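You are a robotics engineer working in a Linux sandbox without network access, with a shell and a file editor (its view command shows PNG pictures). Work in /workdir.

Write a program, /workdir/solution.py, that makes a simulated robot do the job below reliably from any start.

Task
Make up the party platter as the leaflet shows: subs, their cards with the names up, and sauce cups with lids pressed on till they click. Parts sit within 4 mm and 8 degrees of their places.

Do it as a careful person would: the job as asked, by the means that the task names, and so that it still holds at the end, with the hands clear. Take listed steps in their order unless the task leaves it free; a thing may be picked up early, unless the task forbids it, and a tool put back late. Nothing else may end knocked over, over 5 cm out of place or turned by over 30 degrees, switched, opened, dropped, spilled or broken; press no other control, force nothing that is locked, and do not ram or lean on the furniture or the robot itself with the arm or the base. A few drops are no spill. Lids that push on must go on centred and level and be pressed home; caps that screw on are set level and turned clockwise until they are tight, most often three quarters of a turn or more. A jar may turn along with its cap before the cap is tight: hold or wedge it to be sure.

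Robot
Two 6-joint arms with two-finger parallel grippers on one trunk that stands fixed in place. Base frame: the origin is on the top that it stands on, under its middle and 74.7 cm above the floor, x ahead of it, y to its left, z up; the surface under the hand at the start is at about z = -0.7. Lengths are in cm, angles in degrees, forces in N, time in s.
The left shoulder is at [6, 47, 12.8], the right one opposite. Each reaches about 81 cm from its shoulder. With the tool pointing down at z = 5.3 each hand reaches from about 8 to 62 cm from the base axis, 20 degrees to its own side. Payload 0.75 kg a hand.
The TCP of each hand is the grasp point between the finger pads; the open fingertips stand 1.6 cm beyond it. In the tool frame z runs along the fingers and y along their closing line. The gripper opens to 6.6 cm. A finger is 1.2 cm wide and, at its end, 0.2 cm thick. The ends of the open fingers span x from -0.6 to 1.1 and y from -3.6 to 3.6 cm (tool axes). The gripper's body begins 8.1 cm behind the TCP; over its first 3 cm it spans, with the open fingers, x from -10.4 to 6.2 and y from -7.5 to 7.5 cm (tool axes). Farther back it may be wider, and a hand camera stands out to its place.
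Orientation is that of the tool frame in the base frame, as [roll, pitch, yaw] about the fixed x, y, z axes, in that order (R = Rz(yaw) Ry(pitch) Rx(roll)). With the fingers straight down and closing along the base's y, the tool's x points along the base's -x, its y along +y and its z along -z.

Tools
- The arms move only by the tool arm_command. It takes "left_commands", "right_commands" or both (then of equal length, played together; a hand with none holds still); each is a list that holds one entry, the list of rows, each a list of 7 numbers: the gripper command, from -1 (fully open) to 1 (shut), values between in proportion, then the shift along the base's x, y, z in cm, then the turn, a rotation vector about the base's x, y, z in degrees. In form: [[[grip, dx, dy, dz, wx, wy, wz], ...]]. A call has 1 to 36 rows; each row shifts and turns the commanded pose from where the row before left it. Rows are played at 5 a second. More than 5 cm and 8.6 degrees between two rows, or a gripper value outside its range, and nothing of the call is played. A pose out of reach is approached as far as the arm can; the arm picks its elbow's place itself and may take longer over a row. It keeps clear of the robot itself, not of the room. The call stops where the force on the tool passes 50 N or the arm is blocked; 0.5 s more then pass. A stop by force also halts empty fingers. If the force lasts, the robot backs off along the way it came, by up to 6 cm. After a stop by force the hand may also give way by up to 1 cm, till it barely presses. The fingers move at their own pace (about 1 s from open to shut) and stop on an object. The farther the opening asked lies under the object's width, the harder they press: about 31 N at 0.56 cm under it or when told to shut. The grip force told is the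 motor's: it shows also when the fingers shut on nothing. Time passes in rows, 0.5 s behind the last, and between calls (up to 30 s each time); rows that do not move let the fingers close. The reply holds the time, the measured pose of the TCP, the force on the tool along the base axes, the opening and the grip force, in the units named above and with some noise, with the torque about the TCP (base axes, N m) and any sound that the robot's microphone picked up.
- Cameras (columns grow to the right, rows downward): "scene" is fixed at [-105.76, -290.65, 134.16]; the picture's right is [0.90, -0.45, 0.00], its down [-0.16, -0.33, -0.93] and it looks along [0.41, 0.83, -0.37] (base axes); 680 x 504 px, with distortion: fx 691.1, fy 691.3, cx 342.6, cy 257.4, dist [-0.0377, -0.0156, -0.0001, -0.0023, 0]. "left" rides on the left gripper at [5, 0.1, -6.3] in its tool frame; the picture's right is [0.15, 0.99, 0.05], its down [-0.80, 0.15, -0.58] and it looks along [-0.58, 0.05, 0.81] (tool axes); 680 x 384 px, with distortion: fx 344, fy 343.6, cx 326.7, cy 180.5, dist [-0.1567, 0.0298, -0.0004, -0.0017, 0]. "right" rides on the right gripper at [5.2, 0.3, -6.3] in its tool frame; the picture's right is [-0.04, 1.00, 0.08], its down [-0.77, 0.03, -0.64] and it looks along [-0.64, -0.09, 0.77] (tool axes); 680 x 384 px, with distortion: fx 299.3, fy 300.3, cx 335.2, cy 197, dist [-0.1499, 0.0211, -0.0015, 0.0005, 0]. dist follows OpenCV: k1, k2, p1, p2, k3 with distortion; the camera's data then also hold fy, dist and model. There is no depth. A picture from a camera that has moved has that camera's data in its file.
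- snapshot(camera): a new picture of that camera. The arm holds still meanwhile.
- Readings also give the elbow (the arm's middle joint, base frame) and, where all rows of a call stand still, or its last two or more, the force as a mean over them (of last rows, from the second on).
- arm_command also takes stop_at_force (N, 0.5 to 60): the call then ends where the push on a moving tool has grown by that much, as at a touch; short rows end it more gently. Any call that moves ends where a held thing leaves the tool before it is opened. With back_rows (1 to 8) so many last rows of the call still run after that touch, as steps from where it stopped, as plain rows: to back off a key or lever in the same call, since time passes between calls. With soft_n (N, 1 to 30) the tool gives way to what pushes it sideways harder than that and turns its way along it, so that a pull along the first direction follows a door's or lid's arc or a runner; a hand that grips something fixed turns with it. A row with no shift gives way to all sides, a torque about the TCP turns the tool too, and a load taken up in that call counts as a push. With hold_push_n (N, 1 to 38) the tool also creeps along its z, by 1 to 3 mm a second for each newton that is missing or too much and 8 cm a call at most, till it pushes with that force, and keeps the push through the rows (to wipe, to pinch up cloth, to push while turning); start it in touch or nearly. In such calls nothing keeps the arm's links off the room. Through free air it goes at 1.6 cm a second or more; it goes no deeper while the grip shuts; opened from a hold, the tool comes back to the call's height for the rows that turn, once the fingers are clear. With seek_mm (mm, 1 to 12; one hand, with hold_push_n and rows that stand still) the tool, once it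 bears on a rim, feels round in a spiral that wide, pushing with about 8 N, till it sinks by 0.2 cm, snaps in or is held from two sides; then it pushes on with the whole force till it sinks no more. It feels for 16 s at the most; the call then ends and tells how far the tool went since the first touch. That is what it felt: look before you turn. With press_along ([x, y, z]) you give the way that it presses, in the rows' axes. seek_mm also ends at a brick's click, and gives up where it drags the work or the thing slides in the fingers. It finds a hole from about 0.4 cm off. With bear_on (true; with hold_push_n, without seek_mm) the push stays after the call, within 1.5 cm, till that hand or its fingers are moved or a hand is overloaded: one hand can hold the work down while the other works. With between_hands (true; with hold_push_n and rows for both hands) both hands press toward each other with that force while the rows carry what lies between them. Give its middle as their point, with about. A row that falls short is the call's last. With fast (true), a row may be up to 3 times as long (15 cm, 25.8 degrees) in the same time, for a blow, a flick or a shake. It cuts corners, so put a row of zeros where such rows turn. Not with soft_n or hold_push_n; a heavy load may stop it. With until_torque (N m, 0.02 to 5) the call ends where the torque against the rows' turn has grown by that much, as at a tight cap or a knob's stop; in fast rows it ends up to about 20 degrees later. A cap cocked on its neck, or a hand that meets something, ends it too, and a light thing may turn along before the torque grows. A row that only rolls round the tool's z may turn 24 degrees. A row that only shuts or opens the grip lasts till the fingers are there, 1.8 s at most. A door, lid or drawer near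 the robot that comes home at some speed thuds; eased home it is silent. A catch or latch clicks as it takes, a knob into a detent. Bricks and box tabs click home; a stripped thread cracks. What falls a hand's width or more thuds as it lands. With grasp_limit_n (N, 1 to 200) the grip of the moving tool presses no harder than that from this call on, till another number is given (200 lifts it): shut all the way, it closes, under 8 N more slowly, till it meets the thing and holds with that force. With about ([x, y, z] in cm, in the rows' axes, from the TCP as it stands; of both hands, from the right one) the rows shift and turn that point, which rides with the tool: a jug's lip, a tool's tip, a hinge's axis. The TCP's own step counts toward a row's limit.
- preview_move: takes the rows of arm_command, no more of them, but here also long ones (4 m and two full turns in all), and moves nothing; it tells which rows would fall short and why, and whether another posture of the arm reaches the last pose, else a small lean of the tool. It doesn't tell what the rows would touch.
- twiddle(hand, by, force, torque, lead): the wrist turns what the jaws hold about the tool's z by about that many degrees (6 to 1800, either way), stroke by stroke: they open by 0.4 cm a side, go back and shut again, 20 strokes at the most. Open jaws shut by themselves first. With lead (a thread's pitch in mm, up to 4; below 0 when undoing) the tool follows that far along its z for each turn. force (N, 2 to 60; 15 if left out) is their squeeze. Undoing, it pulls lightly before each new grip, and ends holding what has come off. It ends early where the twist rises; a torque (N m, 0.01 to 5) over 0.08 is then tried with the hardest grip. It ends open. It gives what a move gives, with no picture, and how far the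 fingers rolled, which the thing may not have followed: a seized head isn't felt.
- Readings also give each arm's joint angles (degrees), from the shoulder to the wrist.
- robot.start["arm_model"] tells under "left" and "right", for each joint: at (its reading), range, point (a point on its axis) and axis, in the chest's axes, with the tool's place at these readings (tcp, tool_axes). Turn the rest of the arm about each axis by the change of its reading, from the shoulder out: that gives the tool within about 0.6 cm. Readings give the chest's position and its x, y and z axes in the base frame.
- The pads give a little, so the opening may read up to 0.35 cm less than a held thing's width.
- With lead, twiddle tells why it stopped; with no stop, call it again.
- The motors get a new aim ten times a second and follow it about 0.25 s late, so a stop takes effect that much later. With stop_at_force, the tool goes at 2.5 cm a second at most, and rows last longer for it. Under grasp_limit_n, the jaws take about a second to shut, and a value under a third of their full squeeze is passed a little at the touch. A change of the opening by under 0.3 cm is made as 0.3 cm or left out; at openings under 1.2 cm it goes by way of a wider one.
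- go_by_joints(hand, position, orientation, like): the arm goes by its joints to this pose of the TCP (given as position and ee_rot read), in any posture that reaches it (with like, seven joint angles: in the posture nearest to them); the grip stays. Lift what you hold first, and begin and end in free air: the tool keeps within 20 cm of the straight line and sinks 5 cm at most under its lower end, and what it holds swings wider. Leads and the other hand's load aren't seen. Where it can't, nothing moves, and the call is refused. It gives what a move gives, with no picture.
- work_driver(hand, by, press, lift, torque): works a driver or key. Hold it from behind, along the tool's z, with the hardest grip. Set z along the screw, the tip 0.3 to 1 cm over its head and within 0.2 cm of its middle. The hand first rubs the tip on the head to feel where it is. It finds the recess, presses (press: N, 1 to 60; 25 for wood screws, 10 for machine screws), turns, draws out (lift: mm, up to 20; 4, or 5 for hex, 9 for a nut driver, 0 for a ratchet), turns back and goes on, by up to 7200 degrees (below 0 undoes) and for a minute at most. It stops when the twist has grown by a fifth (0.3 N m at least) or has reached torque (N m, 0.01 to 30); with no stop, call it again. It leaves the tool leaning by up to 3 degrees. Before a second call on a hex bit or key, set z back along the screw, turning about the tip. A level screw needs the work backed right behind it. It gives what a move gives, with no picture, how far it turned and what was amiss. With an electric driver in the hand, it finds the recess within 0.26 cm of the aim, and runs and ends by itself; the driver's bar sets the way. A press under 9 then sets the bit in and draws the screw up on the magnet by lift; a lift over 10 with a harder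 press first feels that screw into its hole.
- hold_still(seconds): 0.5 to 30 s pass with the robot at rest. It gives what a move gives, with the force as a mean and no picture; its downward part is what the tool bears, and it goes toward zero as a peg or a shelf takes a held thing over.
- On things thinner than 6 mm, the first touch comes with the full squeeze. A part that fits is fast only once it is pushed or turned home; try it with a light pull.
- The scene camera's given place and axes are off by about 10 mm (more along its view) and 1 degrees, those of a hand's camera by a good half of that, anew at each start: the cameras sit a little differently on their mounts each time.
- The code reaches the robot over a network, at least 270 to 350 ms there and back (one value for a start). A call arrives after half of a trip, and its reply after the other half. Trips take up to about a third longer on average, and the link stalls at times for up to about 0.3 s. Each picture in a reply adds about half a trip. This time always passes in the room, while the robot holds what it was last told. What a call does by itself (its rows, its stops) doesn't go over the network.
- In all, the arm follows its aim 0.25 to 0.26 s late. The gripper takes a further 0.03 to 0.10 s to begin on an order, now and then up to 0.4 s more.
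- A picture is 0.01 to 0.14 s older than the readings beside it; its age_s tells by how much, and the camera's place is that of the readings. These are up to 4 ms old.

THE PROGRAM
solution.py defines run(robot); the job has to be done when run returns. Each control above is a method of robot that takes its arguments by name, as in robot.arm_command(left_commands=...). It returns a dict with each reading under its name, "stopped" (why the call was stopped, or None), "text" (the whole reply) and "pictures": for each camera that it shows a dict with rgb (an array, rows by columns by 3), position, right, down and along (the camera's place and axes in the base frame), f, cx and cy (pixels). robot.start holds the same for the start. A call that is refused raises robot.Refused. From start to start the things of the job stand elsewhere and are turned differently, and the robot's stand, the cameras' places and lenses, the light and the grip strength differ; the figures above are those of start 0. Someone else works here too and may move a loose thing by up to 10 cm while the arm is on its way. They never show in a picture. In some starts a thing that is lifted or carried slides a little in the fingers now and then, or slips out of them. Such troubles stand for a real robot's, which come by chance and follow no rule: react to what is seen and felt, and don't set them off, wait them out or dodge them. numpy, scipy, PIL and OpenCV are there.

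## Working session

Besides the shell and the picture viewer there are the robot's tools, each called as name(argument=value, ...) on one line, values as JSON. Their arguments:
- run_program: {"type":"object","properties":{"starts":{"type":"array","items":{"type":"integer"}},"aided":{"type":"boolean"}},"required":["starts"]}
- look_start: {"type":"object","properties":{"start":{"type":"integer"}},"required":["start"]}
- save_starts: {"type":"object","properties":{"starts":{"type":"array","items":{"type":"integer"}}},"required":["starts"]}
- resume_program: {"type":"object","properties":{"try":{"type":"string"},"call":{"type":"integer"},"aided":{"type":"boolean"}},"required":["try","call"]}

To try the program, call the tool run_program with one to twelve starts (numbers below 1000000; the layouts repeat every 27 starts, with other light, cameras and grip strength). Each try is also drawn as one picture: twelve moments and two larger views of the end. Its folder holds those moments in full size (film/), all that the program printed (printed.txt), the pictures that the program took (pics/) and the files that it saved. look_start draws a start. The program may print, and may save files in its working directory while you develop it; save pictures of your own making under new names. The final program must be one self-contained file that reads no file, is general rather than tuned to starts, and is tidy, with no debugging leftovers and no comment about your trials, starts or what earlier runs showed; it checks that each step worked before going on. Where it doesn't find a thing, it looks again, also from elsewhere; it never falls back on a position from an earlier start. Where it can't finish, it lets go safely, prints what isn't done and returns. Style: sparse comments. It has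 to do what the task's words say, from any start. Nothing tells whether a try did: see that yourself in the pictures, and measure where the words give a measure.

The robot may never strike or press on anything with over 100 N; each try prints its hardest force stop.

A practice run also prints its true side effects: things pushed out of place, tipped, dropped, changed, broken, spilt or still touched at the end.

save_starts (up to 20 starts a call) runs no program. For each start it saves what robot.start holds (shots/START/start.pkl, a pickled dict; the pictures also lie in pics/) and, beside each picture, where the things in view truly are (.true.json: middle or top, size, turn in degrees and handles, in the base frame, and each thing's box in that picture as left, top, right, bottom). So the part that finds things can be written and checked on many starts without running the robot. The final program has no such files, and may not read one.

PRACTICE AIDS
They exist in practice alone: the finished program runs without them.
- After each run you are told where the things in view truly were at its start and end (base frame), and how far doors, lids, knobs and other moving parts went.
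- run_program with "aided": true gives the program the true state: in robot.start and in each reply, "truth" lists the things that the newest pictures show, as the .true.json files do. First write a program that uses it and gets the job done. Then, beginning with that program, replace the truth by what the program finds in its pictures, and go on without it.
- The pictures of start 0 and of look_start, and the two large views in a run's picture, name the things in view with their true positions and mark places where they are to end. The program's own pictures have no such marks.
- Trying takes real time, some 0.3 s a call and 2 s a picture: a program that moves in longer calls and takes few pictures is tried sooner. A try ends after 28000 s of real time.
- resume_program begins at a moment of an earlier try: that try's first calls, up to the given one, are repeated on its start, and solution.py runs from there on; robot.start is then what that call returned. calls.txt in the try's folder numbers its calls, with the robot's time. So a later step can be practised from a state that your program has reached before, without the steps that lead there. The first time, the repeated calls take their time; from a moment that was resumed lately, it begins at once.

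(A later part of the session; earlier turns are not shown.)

```bash
cd /workdir && cat > dev/mont.py <<'E'
import cv2, numpy as np, sys
def mont(ims, cols, out, scale=1.0, labels=None):
    h=max(i.shape[0] for i in ims); w=max(i.shape[1] for i in ims)
    rows=(len(ims)+cols-1)//cols
    M=np.zeros((rows*h,cols*w,3),np.uint8)
    for k,i in enumerate(ims):
        i=i.copy()
        if labels: cv2.putText(i,str(labels[k]),(5,20),0,0.7,(0,255,255),2)
        M[k//cols*h:k//cols*h+i.shape[0],k%cols*w:k%cols*w+i.shape[1]]=i
    if scale!=1: M=cv2.resize(M,None,fx=scale,fy=scale,interpolation=cv2.INTER_AREA if scale<1 else cv2.INTER_CUBIC)
    cv2.imwrite(out,M)
if __name__=='__main__':
    out=sys.argv[1]; cols=int(sys.argv[2]); sc=float(sys.argv[3])
    fs=sys.argv[4:]
    import os
    mont([cv2.imread(f) for f in fs],cols,out,sc,[os.path.basename(f)[:-4] if 'shots' not in f else f.split('/')[1] for f in fs])
E
python3 dev/mont.py /tmp/m.png 3 1 shots/{3,6,9,14,17,19}/pics/000_scene.png
python3 - <<'E'
import json,glob
for s in range(40):
    T={}
    for c in ('scene','left','right'):
        for t in json.load(open(f'/workdir/shots/{s}/pics/000_{c}.true.json'))['things']:
            T[(t['name'],tuple(t['centre']))]=t
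    print(s,len(T), [ (t['centre'],t['yaw'],t['size']) for t in T.values() if 'platter' in t['name']], set((t['name'].split()[-1],tuple(t['size'])) for t in T.values() if 'platter' not in t['name']), [(t['name'],t['tilt']) for t in T.values() if t['tilt']>2])
E
```

```text
0 16 [([35.4, -4.3, 0.1], -88.0, [32.0, 25.2, 1.8])] {('lid', (6.0, 6.0, 1.0)), ('sub', (8.4, 5.3, 5.1)), ('cup', (5.4, 5.4, 3.6)), ('card', (6.3, 0.3, 7.9))} [('ham sub', 21)]
1 16 [([34.7, 16.3, 0.7], -79.0, [32.5, 25.6, 1.8])] {('card', (6.4, 0.3, 8.0)), ('cup', (5.4, 5.4, 3.6)), ('lid', (6.1, 6.1, 1.0)), ('sub', (8.5, 5.4, 5.2))} []
2 16 [([35.2, -11.0, 0.2], -92.0, [31.6, 25.0, 1.8])] {('card', (6.2, 0.2, 7.8)), ('sub', (8.3, 5.3, 5.0)), ('cup', (5.3, 5.3, 3.5)), ('lid', (5.9, 5.9, 1.0))} [('turkey sub', 10)]
3 16 [([31.3, 7.6, 0.7], 1.0, [32.5, 25.6, 1.8])] {('card', (6.4, 0.3, 8.0)), ('cup', (5.4, 5.4, 3.6)), ('lid', (6.1, 6.1, 1.0)), ('sub', (8.5, 5.4, 5.2))} []
4 16 [([40.7, -1.1, 0.0], 92.0, [32.3, 25.5, 1.8])] {('card', (6.4, 0.3, 8.0)), ('cup', (5.4, 5.4, 3.6)), ('sub', (8.5, 5.4, 5.1)), ('lid', (6.0, 6.0, 1.0))} []
5 16 [([32.7, -4.6, 0.6], -96.0, [31.8, 25.1, 1.8])] {('cup', (5.3, 5.3, 3.6)), ('sub', (8.4, 5.3, 5.1)), ('lid', (6.0, 6.0, 1.0)), ('card', (6.3, 0.3, 7.8))} [('turkey sub', 9)]
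6 16 [([40.6, -7.0, 0.4], -68.0, [29.2, 23.1, 1.6])] {('lid', (5.5, 5.5, 0.9)), ('card', (5.8, 0.2, 7.2)), ('sub', (7.7, 4.9, 4.7)), ('cup', (4.9, 4.9, 3.3))} [('turkey sub', 15), ('veggie sub', 27)]
7 16 [([40.7, -14.3, 0.7], -86.0, [30.5, 24.1, 1.7])] {('cup', (5.1, 5.1, 3.4)), ('lid', (5.7, 5.7, 1.0)), ('sub', (8.0, 5.1, 4.9)), ('card', (6.0, 0.2, 7.5))} []
8 16 [([37.7, 7.9, 0.8], -89.0, [30.2, 23.8, 1.7])] {('sub', (7.9, 5.0, 4.8)), ('cup', (5.1, 5.1, 3.4)), ('card', (6.0, 0.2, 7.4)), ('lid', (5.7, 5.7, 0.9))} [('ham sub', 10), ('veggie sub', 13)]
9 16 [([38.1, -11.1, 0.7], -86.0, [30.3, 23.9, 1.7])] {('cup', (5.1, 5.1, 3.4)), ('sub', (8.0, 5.1, 4.8)), ('lid', (5.7, 5.7, 0.9)), ('card', (6.0, 0.2, 7.5))} [('turkey sub', 9), ('veggie sub', 15)]
10 16 [([38.8, 0.0, 0.6], -84.0, [31.4, 24.8, 1.8])] {('sub', (8.3, 5.2, 5.0)), ('cup', (5.3, 5.3, 3.5)), ('card', (6.2, 0.2, 7.7)), ('lid', (5.9, 5.9, 1.0))} []
11 16 [([39.0, -8.7, 0.8], -88.0, [28.6, 22.6, 1.6])] {('card', (5.6, 0.2, 7.0)), ('lid', (5.4, 5.4, 0.9)), ('sub', (7.5, 4.8, 4.6)), ('cup', (4.8, 4.8, 3.2))} [('ham sub', 9), ('turkey sub', 90), ('veggie sub', 25)]
12 16 [([37.2, 4.8, 0.0], -88.0, [31.8, 25.1, 1.8])] {('cup', (5.3, 5.3, 3.6)), ('sub', (8.4, 5.3, 5.1)), ('lid', (6.0, 6.0, 1.0)), ('card', (6.3, 0.3, 7.8))} [('turkey sub', 24)]
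13 16 [([38.6, 0.7, 0.3], -96.0, [31.3, 24.7, 1.7])] {('lid', (5.9, 5.9, 1.0)), ('sub', (8.2, 5.2, 5.0)), ('card', (6.2, 0.2, 7.7)), ('cup', (5.2, 5.2, 3.5))} []
14 16 [([39.6, 10.5, 0.4], -97.0, [32.7, 25.8, 1.8])] {('lid', (6.1, 6.1, 1.0)), ('cup', (5.5, 5.5, 3.7)), ('sub', (8.6, 5.5, 5.2)), ('card', (6.5, 0.3, 8.1))} []
15 16 [([37.0, 12.2, 0.5], -92.0, [30.5, 24.1, 1.7])] {('cup', (5.1, 5.1, 3.4)), ('lid', (5.7, 5.7, 1.0)), ('sub', (8.0, 5.1, 4.9)), ('card', (6.0, 0.2, 7.5))} [('ham sub', 12), ('veggie sub', 9)]
16 16 [([31.2, -19.5, 0.4], -175.0, [29.4, 23.2, 1.6])] {('lid', (5.5, 5.5, 0.9)), ('card', (5.8, 0.2, 7.2)), ('sub', (7.7, 4.9, 4.7)), ('cup', (4.9, 4.9, 3.3))} []
17 16 [([37.7, -2.7, 0.3], -107.0, [28.1, 22.2, 1.6])] {('card', (5.6, 0.2, 6.9)), ('cup', (4.7, 4.7, 3.1)), ('lid', (5.3, 5.3, 0.9)), ('sub', (7.4, 4.7, 4.5))} []
18 16 [([38.7, 16.0, 0.7], -90.0, [32.5, 25.7, 1.8])] {('card', (6.4, 0.3, 8.0)), ('cup', (5.5, 5.5, 3.6)), ('lid', (6.1, 6.1, 1.0)), ('board', (23.2, 25.3, 1.3)), ('sub', (8.6, 5.4, 5.2))} [('ham sub', 12), ('turkey sub', 11), ('veggie sub', 18)]
19 16 [([41.1, 6.1, 0.6], -93.0, [28.8, 22.7, 1.6])] {('sub', (7.6, 4.8, 4.6)), ('lid', (5.4, 5.4, 0.9)), ('card', (5.7, 0.2, 7.1)), ('cup', (4.8, 4.8, 3.2))} []
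20 16 [([32.9, -8.2, 0.2], -88.0, [30.1, 23.7, 1.7])] {('sub', (7.9, 5.0, 4.8)), ('cup', (5.0, 5.0, 3.4)), ('card', (5.9, 0.2, 7.4)), ('lid', (5.6, 5.6, 0.9))} [('turkey sub', 12)]
21 16 [([39.5, -4.8, 0.1], -85.0, [32.9, 26.0, 1.8])] {('card', (6.5, 0.3, 8.1)), ('lid', (6.2, 6.2, 1.0)), ('cup', (5.5, 5.5, 3.7)), ('sub', (8.7, 5.5, 5.2))} []
22 16 [([42.2, 10.8, 0.0], -97.0, [28.3, 22.3, 1.6])] {('card', (5.6, 0.2, 7.0)), ('cup', (4.7, 4.7, 3.2)), ('lid', (5.3, 5.3, 0.9)), ('sub', (7.4, 4.7, 4.5))} [('ham sub', 90)]
23 16 [([38.4, -19.6, 0.6], -90.0, [32.0, 25.3, 1.8])] {('lid', (6.0, 6.0, 1.0)), ('sub', (8.4, 5.3, 5.1)), ('cup', (5.4, 5.4, 3.6)), ('card', (6.3, 0.3, 7.9))} [('ham sub', 22), ('turkey sub', 9), ('turkey sub', 11)]
24 16 [([40.5, -1.2, 0.4], -97.0, [30.9, 24.4, 1.7])] {('lid', (5.8, 5.8, 1.0)), ('sub', (8.1, 5.2, 4.9)), ('card', (6.1, 0.2, 7.6)), ('cup', (5.2, 5.2, 3.5))} [('turkey sub', 10), ('turkey sub', 9)]
25 16 [([41.2, -9.9, 0.2], -83.0, [30.5, 24.1, 1.7])] {('cup', (5.1, 5.1, 3.4)), ('lid', (5.7, 5.7, 1.0)), ('sub', (8.0, 5.1, 4.9)), ('card', (6.0, 0.2, 7.5))} [('ham sub', 11)]
26 16 [([36.1, -13.5, 0.1], -96.0, [31.9, 25.2, 1.8])] {('cup', (5.3, 5.3, 3.6)), ('sub', (8.4, 5.3, 5.1)), ('lid', (6.0, 6.0, 1.0)), ('card', (6.3, 0.3, 7.9))} []
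27 16 [([35.4, -4.3, 0.1], -88.0, [32.0, 25.2, 1.8])] {('lid', (6.0, 6.0, 1.0)), ('sub', (8.4, 5.3, 5.1)), ('cup', (5.4, 5.4, 3.6)), ('card', (6.3, 0.3, 7.9))} [('ham sub', 177)]
28 16 [([34.7, 16.3, 0.7], -79.0, [32.5, 25.6, 1.8])] {('card', (6.4, 0.3, 8.0)), ('cup', (5.4, 5.4, 3.6)), ('lid', (6.1, 6.1, 1.0)), ('sub', (8.5, 5.4, 5.2))} []
29 16 [([35.2, -11.0, 0.2], -92.0, [31.6, 25.0, 1.8])] {('card', (6.2, 0.2, 7.8)), ('sub', (8.3, 5.3, 5.0)), ('cup', (5.3, 5.3, 3.5)), ('lid', (5.9, 5.9, 1.0))} [('turkey sub', 10)]
30 16 [([31.3, 7.6, 0.7], 1.0, [32.5, 25.6, 1.8])] {('card', (6.4, 0.3, 8.0)), ('cup', (5.4, 5.4, 3.6)), ('lid', (6.1, 6.1, 1.0)), ('sub', (8.5, 5.4, 5.2))} []
31 16 [([40.7, -1.1, 0.0], 92.0, [32.3, 25.5, 1.8])] {('card', (6.4, 0.3, 8.0)), ('cup', (5.4, 5.4, 3.6)), ('sub', (8.5, 5.4, 5.1)), ('lid', (6.0, 6.0, 1.0))} []
32 16 [([32.7, -4.6, 0.6], -96.0, [31.8, 25.1, 1.8])] {('cup', (5.3, 5.3, 3.6)), ('sub', (8.4, 5.3, 5.1)), ('lid', (6.0, 6.0, 1.0)), ('card', (6.3, 0.3, 7.8))} [('turkey sub', 9)]
33 16 [([40.6, -7.0, 0.4], -68.0, [29.2, 23.1, 1.6])] {('lid', (5.5, 5.5, 0.9)), ('card', (5.8, 0.2, 7.2)), ('sub', (7.7, 4.9, 4.7)), ('cup', (4.9, 4.9, 3.3))} [('turkey sub', 14), ('veggie sub', 27)]
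34 16 [([40.6, -14.3, 0.7], -86.0, [30.5, 24.1, 1.7])] {('cup', (5.1, 5.1, 3.4)), ('lid', (5.7, 5.7, 1.0)), ('sub', (8.0, 5.1, 4.9)), ('card', (6.0, 0.2, 7.5))} []
35 16 [([37.7, 7.9, 0.8], -89.0, [30.2, 23.8, 1.7])] {('sub', (7.9, 5.0, 4.8)), ('cup', (5.1, 5.1, 3.4)), ('card', (6.0, 0.2, 7.4)), ('lid', (5.7, 5.7, 0.9))} [('ham sub', 10), ('veggie sub', 12)]
36 16 [([38.1, -11.1, 0.7], -86.0, [30.3, 23.9, 1.7])] {('cup', (5.1, 5.1, 3.4)), ('sub', (8.0, 5.1, 4.8)), ('lid', (5.7, 5.7, 0.9)), ('card', (6.0, 0.2, 7.5))} [('turkey sub', 9), ('veggie sub', 14)]
37 16 [([38.8, 0.0, 0.6], -84.0, [31.4, 24.8, 1.8])] {('sub', (8.3, 5.2, 5.0)), ('cup', (5.3, 5.3, 3.5)), ('card', (6.2, 0.2, 7.7)), ('lid', (5.9, 5.9, 1.0))} [('veggie sub', 21)]
38 16 [([39.0, -8.7, 0.8], -88.0, [28.6, 22.6, 1.6])] {('card', (5.6, 0.2, 7.0)), ('lid', (5.4, 5.4, 0.9)), ('sub', (7.5, 4.8, 4.6)), ('cup', (4.8, 4.8, 3.2))} [('ham sub', 9), ('turkey sub', 90), ('veggie sub', 26)]
39 16 [([37.2, 4.8, 0.0], -88.0, [31.8, 25.1, 1.8])] {('cup', (5.3, 5.3, 3.6)), ('sub', (8.4, 5.3, 5.1)), ('lid', (6.0, 6.0, 1.0)), ('card', (6.3, 0.3, 7.8))} [('turkey sub', 24)]
```

View /tmp/m.png

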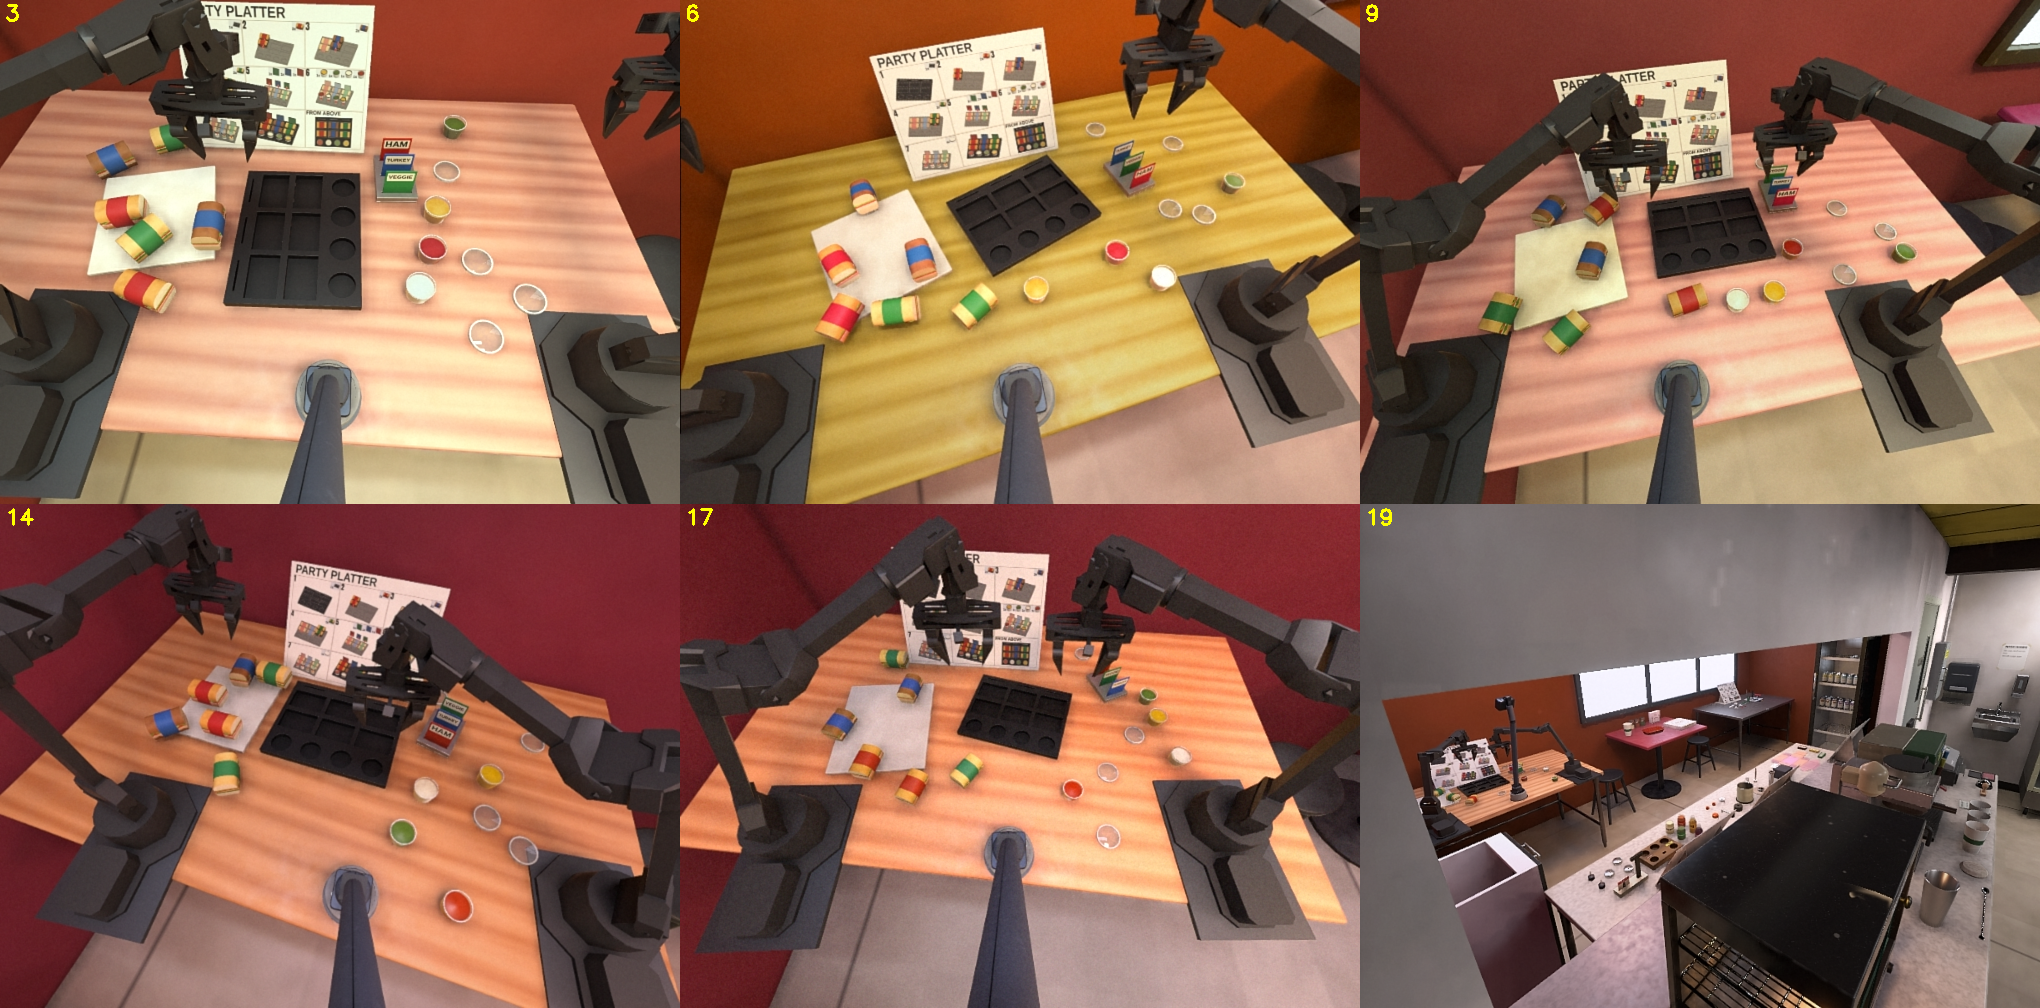

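```bash
cd /workdir && cat > solution.py <<'E'
import numpy as np, pickle, time, os, sys
from scipy.spatial.transform import Rotation as Rot
LOG=[]
def Rdown(yaw=0,pitch=0):
    return Rot.from_euler('z',yaw,degrees=True)*Rot.from_euler('y',-pitch,degrees=True)*Rot.from_euler('xyz',[180,0,180],degrees=True)
def run(robot):
    print(os.getcwd(), os.listdir('.'), sys.version, [a for a in dir(robot) if not a.startswith('_')])
    last=[robot.start]
    LOG.append(('start',None,robot.start))
    def move(h,p,R,g=-1):
        r=last[0]
        p0=np.array(r[h+'_position']); R0=Rot.from_euler('xyz',r[h+'_ee_rot'],degrees=True)
        d=np.array(p)-p0; w=(R*R0.inv()).as_rotvec(degrees=True)
        n=int(max(1,np.ceil(np.linalg.norm(d)/4),np.ceil(np.linalg.norm(w)/8)))
        rows=[[g,*(d/n),*(w/n)] for _ in range(n)]
        t=time.time()
        r=robot.arm_command(**{h+'_commands':[rows]})
        print('move',h,p,n,round(time.time()-t,2),r['stopped'],r[h+'_position'],r[h+'_ee_rot'],list(r['pictures']))
        LOG.append(('move',(h,p,R.as_matrix()),r)); last[0]=r
        return r
    def snap(h):
        t=time.time()
        r=robot.snapshot(camera=h); LOG.append(('snap',h,r)); print('snap',round(time.time()-t,2),list(r), r['text'])
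    r=move('left',[30,40,28],Rdown()); print(r['text']); print(list(r))
    snap('left')
    move('right',[42,-4,28],Rdown(0,35)); snap('right')
    move('right',[46,-4,24],Rdown(0,35)); snap('right')
    move('right',[48,-12,16],Rdown(0,25)); snap('right')
    move('right',[48,0,16],Rdown(0,25)); snap('right')
    move('right',[34,-4,22],Rdown(0,-15)); snap('right')
    move('right',[32,-4,14],Rdown(0,0)); snap('right')
    move('right',[38,-29,14],Rdown(0,0)); snap('right')
    move('right',[41.7,-29,12],Rdown(78,0)); snap('right')
    move('right',[43.5,-44.8,12],Rdown(0,0)); snap('right')
    move('right',[43.5,-44.8,4],Rdown(0,0)); snap('right')
    move('right',[28.2,-60.7,12],Rdown(0,0)); snap('right')
    move('right',[28.2,-60.7,6.5],Rdown(0,0)); snap('right')
    move('left',[31.3,20.2,16],Rdown()); snap('left')
    move('left',[31.3,20.2,9],Rdown()); snap('left')
    move('left',[45,8,20],Rdown(0,30)); snap('left')
    move('left',[48,8,16],Rdown(0,25)); snap('left')
    pickle.dump(LOG,open('log.pkl','wb'))
E
```

```text
(no output)
```

run_program(starts=[0], aided=true)

```text
start 0: the program ran to its end; ended at 39 s after 34 calls; force stops 0; side effects: none; picture: runs/004_start0/film.png
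truly, at the start (base frame, cm): party platter middle [35.4, -4.3, 0.1], turned -88.0 degrees; ham sub middle [12.6, -1.2, 1.8], turned 5.0 degrees; ham sub middle [44.1, 43.9, 2.3], turned -166.0 degrees; ham card middle [41.7, -28.9, 3.6], turned -102.0 degrees; turkey sub middle [31.3, 20.2, 3.0], turned 2.0 degrees; turkey sub middle [41.3, 20.1, 3.0], turned 88.0 degrees; turkey card middle [51.0, -30.9, 3.6], turned -102.0 degrees; veggie sub middle [43.7, 31.0, 3.0], turned 176.0 degrees; veggie sub middle [24.3, 34.8, 3.0], turned 32.0 degrees; veggie card middle [46.3, -29.9, 3.6], turned -102.0 degrees; marinara sauce cup middle [28.2, -60.7, 1.0], turned -17.0 degrees; garlic sauce cup middle [19.7, -35.0, 1.0], turned -59.0 degrees; pesto sauce cup middle [17.9, -9.0, 1.0], turned -93.0 degrees; sauce lid middle [25.4, -48.9, -0.2], turned -170.0 degrees; sauce lid middle [59.9, -48.9, -0.2], turned 13.0 degrees; sauce lid middle [43.5, -44.8, -0.2], turned -66.0 degrees
truly, at the end (base frame, cm): party platter middle [35.4, -4.3, 0.1], turned -88.0 degrees; ham sub middle [12.6, -1.2, 1.8], turned 5.0 degrees; ham sub middle [44.1, 43.9, 2.3], turned -166.0 degrees; ham card middle [41.7, -28.9, 3.6], turned -102.0 degrees; turkey sub middle [31.3, 20.2, 3.0], turned 2.0 degrees; turkey sub middle [41.3, 20.1, 3.0], turned 88.0 degrees; turkey card middle [51.0, -30.9, 3.6], turned -102.0 degrees; veggie sub middle [43.7, 31.0, 3.0], turned 176.0 degrees; veggie sub middle [24.3, 34.8, 3.0], turned 32.0 degrees; marinara sauce cup middle [28.2, -60.7, 1.0], turned -17.0 degrees; garlic sauce cup middle [19.7, -35.0, 1.0], turned -59.0 degrees; pesto sauce cup middle [17.9, -9.0, 1.0], turned -93.0 degrees; honey mustard sauce cup middle [18.8,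 -26.7, 1.0], turned -168.0 degrees; sauce lid middle [25.4, -48.9, -0.2], turned -170.0 degrees; sauce lid middle [59.9, -48.9, -0.2], turned 13.0 degrees; sauce lid middle [43.5, -44.8, -0.2], turned -66.0 degrees
', 'chest axes', 'truth', 'pictures']
snap 0.78 ['stopped', 'text', 'taken', 'truth', 'pictures'] taken
move right [42, -4, 28] 5 1.19 None [41.95, -4.31, 27.4] [-179.3, 34.4, -179.0] []
snap 0.75 ['stopped', 'text', 'taken', 'truth', 'pictures'] taken
move right [46, -4, 24] 2 0.87 None [45.83, -3.78, 24.1] [179.9, 35.4, 179.7] []
snap 0.9 ['stopped', 'text', 'taken', 'truth', 'pictures'] taken
move right [48, -12, 16] 3 0.93 None [47.97, -11.88, 15.07] [-179.8, 24.3, 179.7] []
snap 0.7 ['stopped', 'text', 'taken', 'truth', 'pictures'] taken
move right [48, 0, 16] 3 1.18 None [48.01, -1.37, 16.8] [179.2, 25.4, 179.5] []
snap 0.69 ['stopped', 'text', 'taken', 'truth', 'pictures'] taken
move right [34, -4, 22] 6 1.0 None [45.66, -1.89, 16.45] [-179.7, 18.5, -179.9] []
snap 0.88 ['stopped', 'text', 'taken', 'truth', 'pictures'] taken
move right [32, -4, 14] 4 0.96 None [32.06, -4.01, 14.56] [179.9, 0.7, 179.8] []
snap 0.61 ['stopped', 'text', 'taken', 'truth', 'pictures'] taken
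move right [38, -29, 14] 7 1.53 None [37.78, -28.81, 14.91] [179.1, -0.3, 179.7] []
snap 0.67 ['stopped', 'text', 'taken', 'truth', 'pictures'] taken
move right [41.7, -29, 12] 10 1.95 None [41.28, -29.06, 12.21] [178.0, 0.2, -102.0] []
snap 0.74 ['stopped', 'text', 'taken', 'truth', 'pictures'] taken
move right [43.5, -44.8, 12] 10 1.79 None [43.71, -44.65, 11.69] [-178.8, -0.7, -179.1] []
snap 0.89 ['stopped', 'text', 'taken', 'truth', 'pictures'] taken
move right [43.5, -44.8, 4] 2 0.81 None [43.36, -44.74, 4.88] [-179.9, 1.1, 179.8] []
snap 0.66 ['stopped', 'text', 'taken', 'truth', 'pictures'] taken
move right [28.2, -60.7, 12] 6 1.33 None [28.57, -60.75, 11.67] [179.3, -0.5, 179.2] []
snap 0.69 ['stopped', 'text', 'taken', 'truth', 'pictures'] taken
move right [28.2, -60.7, 6.5] 2 0.81 None [28.15, -60.66, 7.06] [-179.8, 0.4, 180.0] []
snap 0.93 ['stopped', 'text', 'taken', 'truth', 'pictures'] taken
move left [31.3, 20.2, 16] 6 1.3 None [30.97, 20.59, 15.94] [179.4, -0.4, -179.8] []
snap 0.7 ['stopped', 'text', 'taken', 'truth', 'pictures'] taken
move left [31.3, 20.2, 9] 2 0.84 None [31.67, 19.91, 9.47] [-179.4, 0.9, -179.8] []
snap 0.66 ['stopped', 'text', 'taken', 'truth', 'pictures'] taken
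move left [45, 8, 20] 6 1.2 None [44.84, 8.28, 18.74] [179.0, 29.1, 179.3] []
snap 0.97 ['stopped', 'text', 'taken', 'truth', 'pictures'] taken
move left [48, 8, 16] 2 0.83 None [47.89, 7.61, 16.02] [179.7, 25.3, 179.7] []
snap 0.66 ['stopped', 'text', 'taken', 'truth', 'pictures'] taken
```

```bash
cd /workdir/runs/004_start0 && ls . pics film; head -c 3000 printed.txt; cat calls.txt | head -20; python3 ../../dev/mont.py /tmp/m.png 3 1 $(ls pics/*_right.png | sed -n 2,10p)
```

```text
.:
calls.txt
film
film.png
log.pkl
pics
printed.txt
solution.py

film:
00_0s.png
01_6s.png
02_6s.png
03_12s.png
04_17s.png
05_17s.png
06_24s.png
07_24s.png
08_30s.png
09_36s.png
10_36s.png
11_39s.png

pics:
000_left.json
000_left.png
000_right.json
000_right.png
000_scene.json
000_scene.png
002_left.json
002_left.png
004_right.json
004_right.png
007_right.json
007_right.png
009_right.json
009_right.png
011_right.json
011_right.png
014_right.json
014_right.png
016_right.json
016_right.png
018_right.json
018_right.png
021_right.json
021_right.png
024_right.json
024_right.png
026_right.json
026_right.png
028_right.json
028_right.png
031_right.json
031_right.png
033_left.json
033_left.png
035_left.json
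035_left.png
038_left.json
038_left.png
040_left.json
040_left.png
/workdir/runs/004_start0 ['.link', 'solution.py', 'printed.txt', 'pics'] 3.13.15 (main, Aug  5 2026, 12:25:43) [GCC 15.3.0] ['Refused', 'start']
move left [30, 40, 28] 8 1.39 None [29.99, 39.88, 28.53] [-179.3, 0.1, 180.0] []
time_s: 2.3
left_position: [29.99, 39.88, 28.53]
left_ee_rot: [-179.3, 0.1, 180.0]
left_ft_force: [2.6, -2.3, 2.6]
left_wrist_torque: [0.03, -0.04, 0.07]
left_gripper_width: 6.61
left_grip_force: 0.1
left_joint angles: [16.0, -19.8, 0.0, 99.3, 0.7, 100.3, 16.1]
left_elbow: [1.6, 48.27, 43.0]
right_position: [30.31, -18.21, 28.01]
right_ee_rot: [-179.0, -0.8, -179.7]
right_ft_force: [-0.2, -2.3, -1.6]
right_wrist_torque: [0.04, -0.01, -0.02]
right_gripper_width: 6.61
right_grip_force: 0.0
right_joint angles: [49.8, 5.3, 0.0, 73.5, 0.0, 102.5, 49.5]
right_elbow: [11.61, -40.3, 42.1]
left joints allow a turn about the tool's z of: [190.0, -160.0]
chest position: [0.0, -0.01, 12.79]
chest axes: [[1.0, 0.0, 0.0], [0.0, 1.0, 0.0], [0.0, 0.0, 1.0]]
['stopped', 'text', 'time_s', 'left_position', 'left_ee_rot', 'left_ft_force', 'left_wrist_torque', 'left_gripper_width', 'left_grip_force', 'left_joint angles', 'left_elbow', 'right_position', 'right_ee_rot', 'right_ft_force', 'right_wrist_torque', 'right_gripper_width', 'right_grip_force', 'right_joint angles', 'right_elbow', "left joints allow a turn about the tool's z of", 'chest position', 'chest axes', 'truth', 'pictures']
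snap 0.78 ['stopped', 'text', 'taken', 'truth', 'pictures'] taken
move right [42, -4, 28] 5 1.19 None [41.95, -4.31, 27.4] [-179.3, 34.4, -179.0] []
snap 0.75 ['stopped', 'text', 'taken', 'truth', 'pictures'] taken
move right [46, -4, 24] 2 0.87 None [45.83, -3.78, 24.1] [179.9, 35.4, 179.7] []
snap 0.9 ['stopped', 'text', 'taken', 'truth', 'pictures'] taken
move right [48, -12, 16] 3 0.93 None [47.97, -11.88, 15.07] [-179.8, 24.3, 179.7] []
snap 0.7 ['stopped', 'text', 'taken', 'truth', 'pictures'] taken
move right [48, 0, 16] 3 1.18 None [48.01, -1.37, 16.8] [179.2, 25.4, 179.5] []
snap 0.69 ['stopped', 'text', 'taken', 'truth', 'pictures'] taken
move right [34, -4, 22] 6 1.0 None [45.66, -1.89, 16.45] [-179.7, 18.5, -179.9] []
snap 0.88 ['stopped', 'text', 'taken', 'truth', 'pictures'] taken
move right [32, -4, 14] 4 0.96 None [32.06, -4.01, 14.56] [179.9, 0.7, 179.8] []
snap 0.61 ['stopped', 'text', 'taken', 'truth', 'pictures'] taken
move right [38, -29, 14] 7 1.53 None [37.78, -28.81, 14.91] [179.1, -0.3, 179.7] []
snap 0.67 ['stopped', 'text', 'taken', 'truth', 'pictures'] taken
move right [41.7, -29, 12] 10 1.95 None [41.28, -29.06, 12.21] [178.0, 0.2, -102.0] []
snap 0.74 ['stopped', 'text', 'taken', 'truth', 'pictures'] taken
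move right [43.5, -44.8, 12] 10 1.79 None [43.71, -44.65, 11.69] [-178.8, -0.7, -179.1] []
snap 0.89 ['stopped', 'text', 'taken', 'truth', 'pictures'] taken
move right [43.5, -44.8, 4] 2 0.81 None [43.36, -44.74, 4.88] [-179.9, 1.1, 179.8] []
snap 0.66 ['stopped', 'text', 'taken', 'truth', 'pictures'] taken
move right [28.2, -60.7,1 2.3 s arm_command
2 2.6 s snapshot
3 4.6 s arm_command
4 4.9 s snapshot
5 6.2 s arm_command
6 6.6 s snapshot
7 8.1 s arm_command
8 8.5 s snapshot
9 10.4 s arm_command
10 10.7 s snapshot
11 12.3 s arm_command
12 12.6 s snapshot
13 14.4 s arm_command
14 14.7 s snapshot
15 17.2 s arm_command
16 17.5 s snapshot
17 20.5 s arm_command
18 20.8 s snapshot
19 23.8 s arm_command
20 24.1 s snapshot
```

View /tmp/m.png

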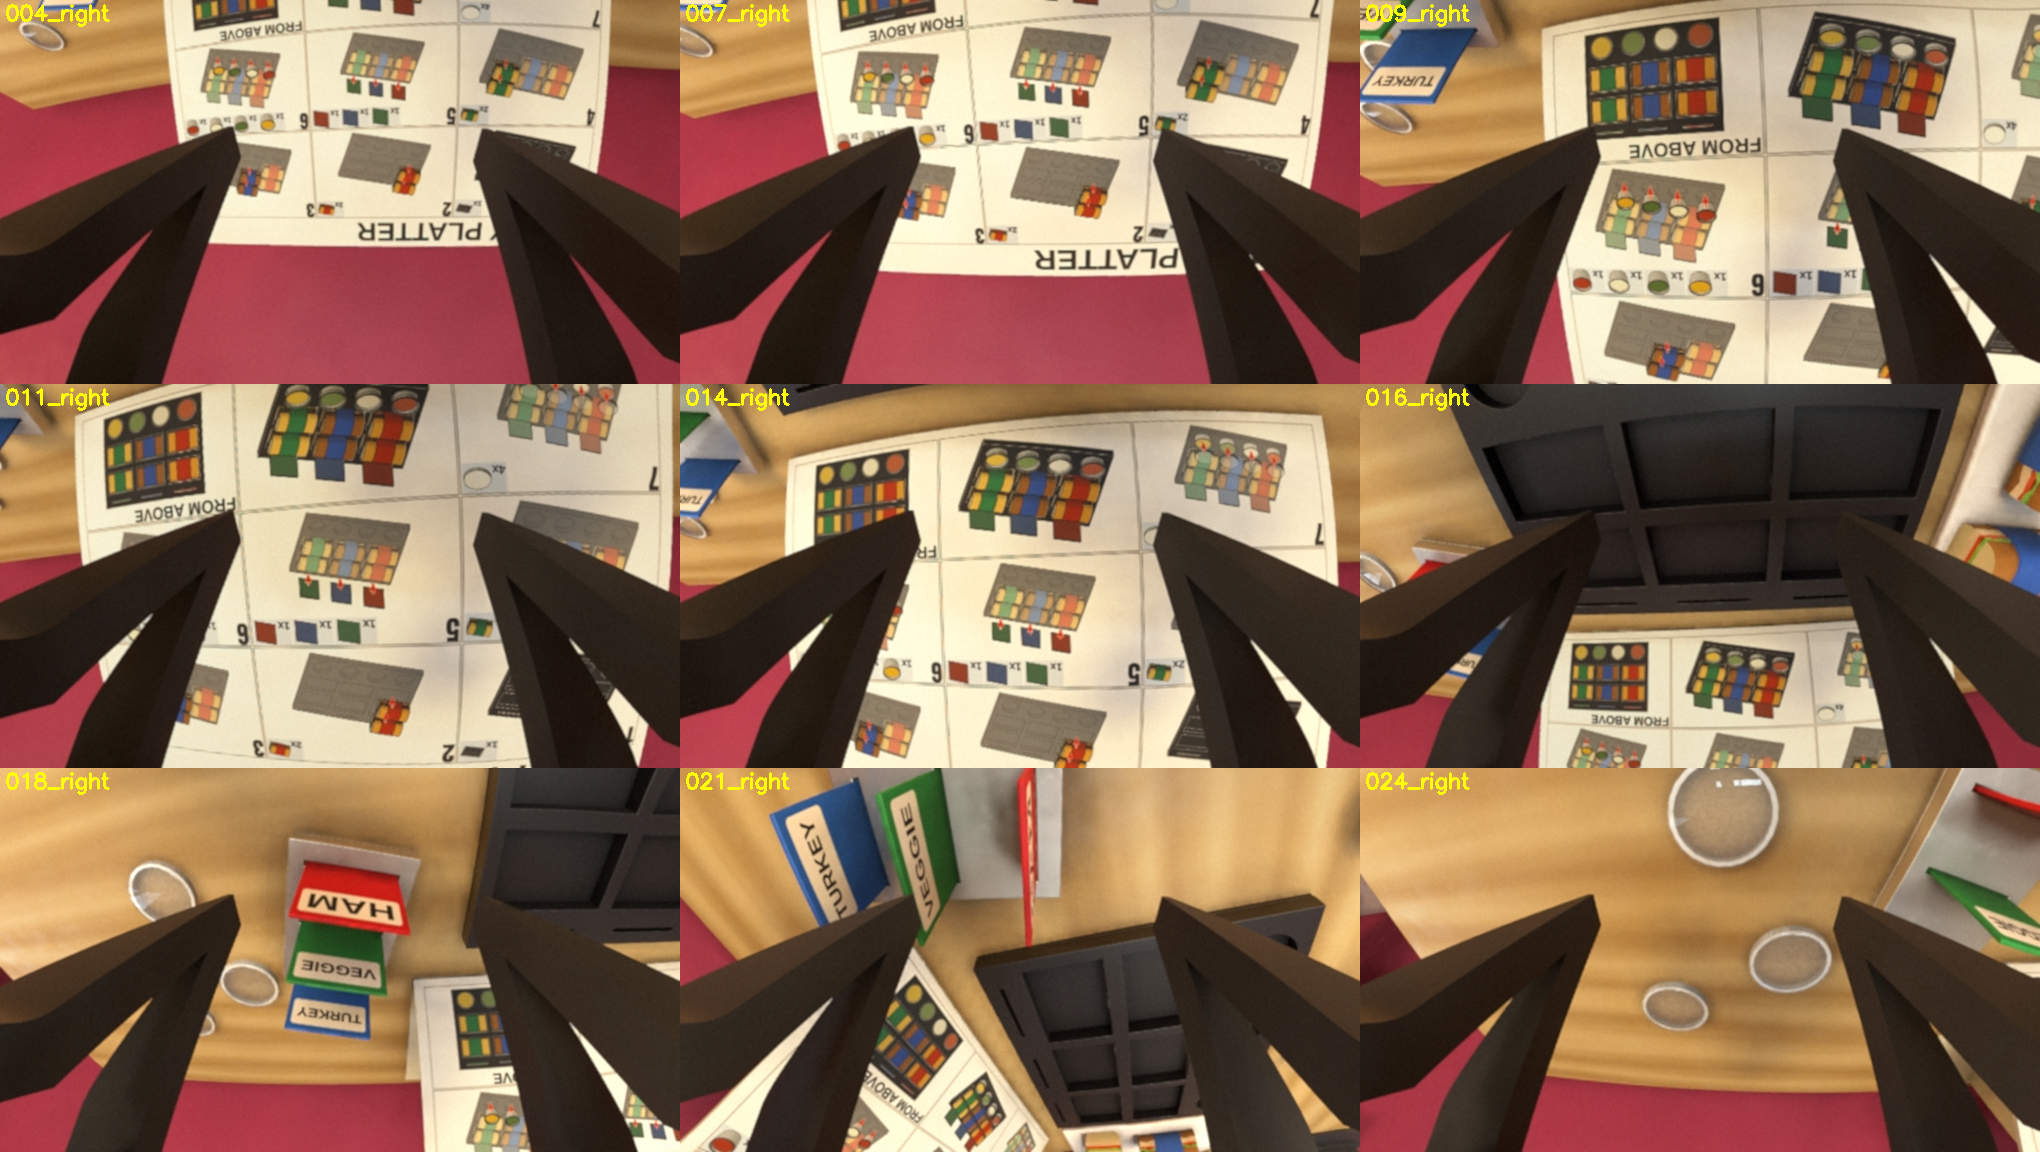

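```bash
cd /workdir/runs/004_start0 && python3 - <<'E'
import pickle,cv2,numpy as np
L=pickle.load(open('log.pkl','rb'))
for i in (9,11): print(L[i][2]['text'][:1500],'\n')
a=cv2.imread('pics/009_right.png')[::-1,::-1]; b=cv2.imread('pics/040_left.png')[::-1,::-1]
cv2.imwrite('/tmp/z.png',cv2.resize(np.vstack([a,b]),None,fx=2.3,fy=2.3,interpolation=cv2.INTER_CUBIC))
E
python3 ../../dev/mont.py /tmp/m.png 3 1 pics/0{26,28,31}_right.png pics/0{02,33,35}_left.png
```

```text
time_s: 10.4
left_position: [29.96, 39.93, 28.53]
left_ee_rot: [-179.3, 0.0, 179.8]
left_ft_force: [3.7, -1.5, 2.1]
left_wrist_torque: [0.03, -0.07, 0.09]
left_gripper_width: 6.61
left_grip_force: 0.1
left_joint angles: [15.9, -19.8, 0.0, 99.4, 0.7, 100.4, 15.8]
left_elbow: [1.6, 48.27, 43.0]
right_position: [48.01, -1.37, 16.8]
right_ee_rot: [179.2, 25.4, 179.5]
right_ft_force: [-3.2, -3.7, -0.2]
right_wrist_torque: [0.1, -0.01, -0.04]
right_gripper_width: 6.61
right_grip_force: 0.1
right_joint angles: [53.6, 55.1, 0.0, 15.8, -19.8, 92.7, 50.0]
right_elbow: [22.59, -24.4, 25.1]
right hand out of reach, approached as far as the arm can: row 3 (row 3: the arm is stretched; short by 1.1 cm and 0.0 degrees)
right joints allow a turn about the tool's z of: [120.0, -220.0]
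chest position: [0.0, -0.01, 12.79]
chest axes: [[1.0, 0.0, 0.0], [0.0, 1.0, 0.0], [0.0, 0.0, 1.0]] 

time_s: 12.3
left_position: [29.96, 39.92, 28.53]
left_ee_rot: [-179.3, 0.0, 179.8]
left_ft_force: [3.1, -1.8, 2.4]
left_wrist_torque: [0.04, -0.08, 0.08]
left_gripper_width: 6.61
left_grip_force: 0.1
left_joint angles: [15.9, -19.8, 0.0, 99.4, 0.7, 100.4, 15.8]
left_elbow: [1.6, 48.27, 43.0]
right_position: [45.66, -1.89, 16.45]
right_ee_rot: [-179.7, 18.5, -179.9]
right_ft_force: [3.3, 3.7, -0.4]
right_wrist_torque: [-0.09, 0.05, -0.03]
right_gripper_width: 6.61
right_grip_force: 0.1
right_joint angles: [53.6, 55.2, 0.0, 14.6, -15.1, 98.9, 49.7]
right_elbow: [22.59, -24.4, 25.1]
right hand out of reach, approached as far as the arm can: row 2 (row 2: the arm is stretched; short by 2.3 cm and 7.0 degrees)
right joints allow a turn about the tool's z of: [120.0, -220.0]
chest position: [0.0, -0.01, 12.79]
chest axes: [[1.0, 0.0, 0.0], [0.0, 1.0, 0.0], [0.0, 0.0, 1.0]] 
```

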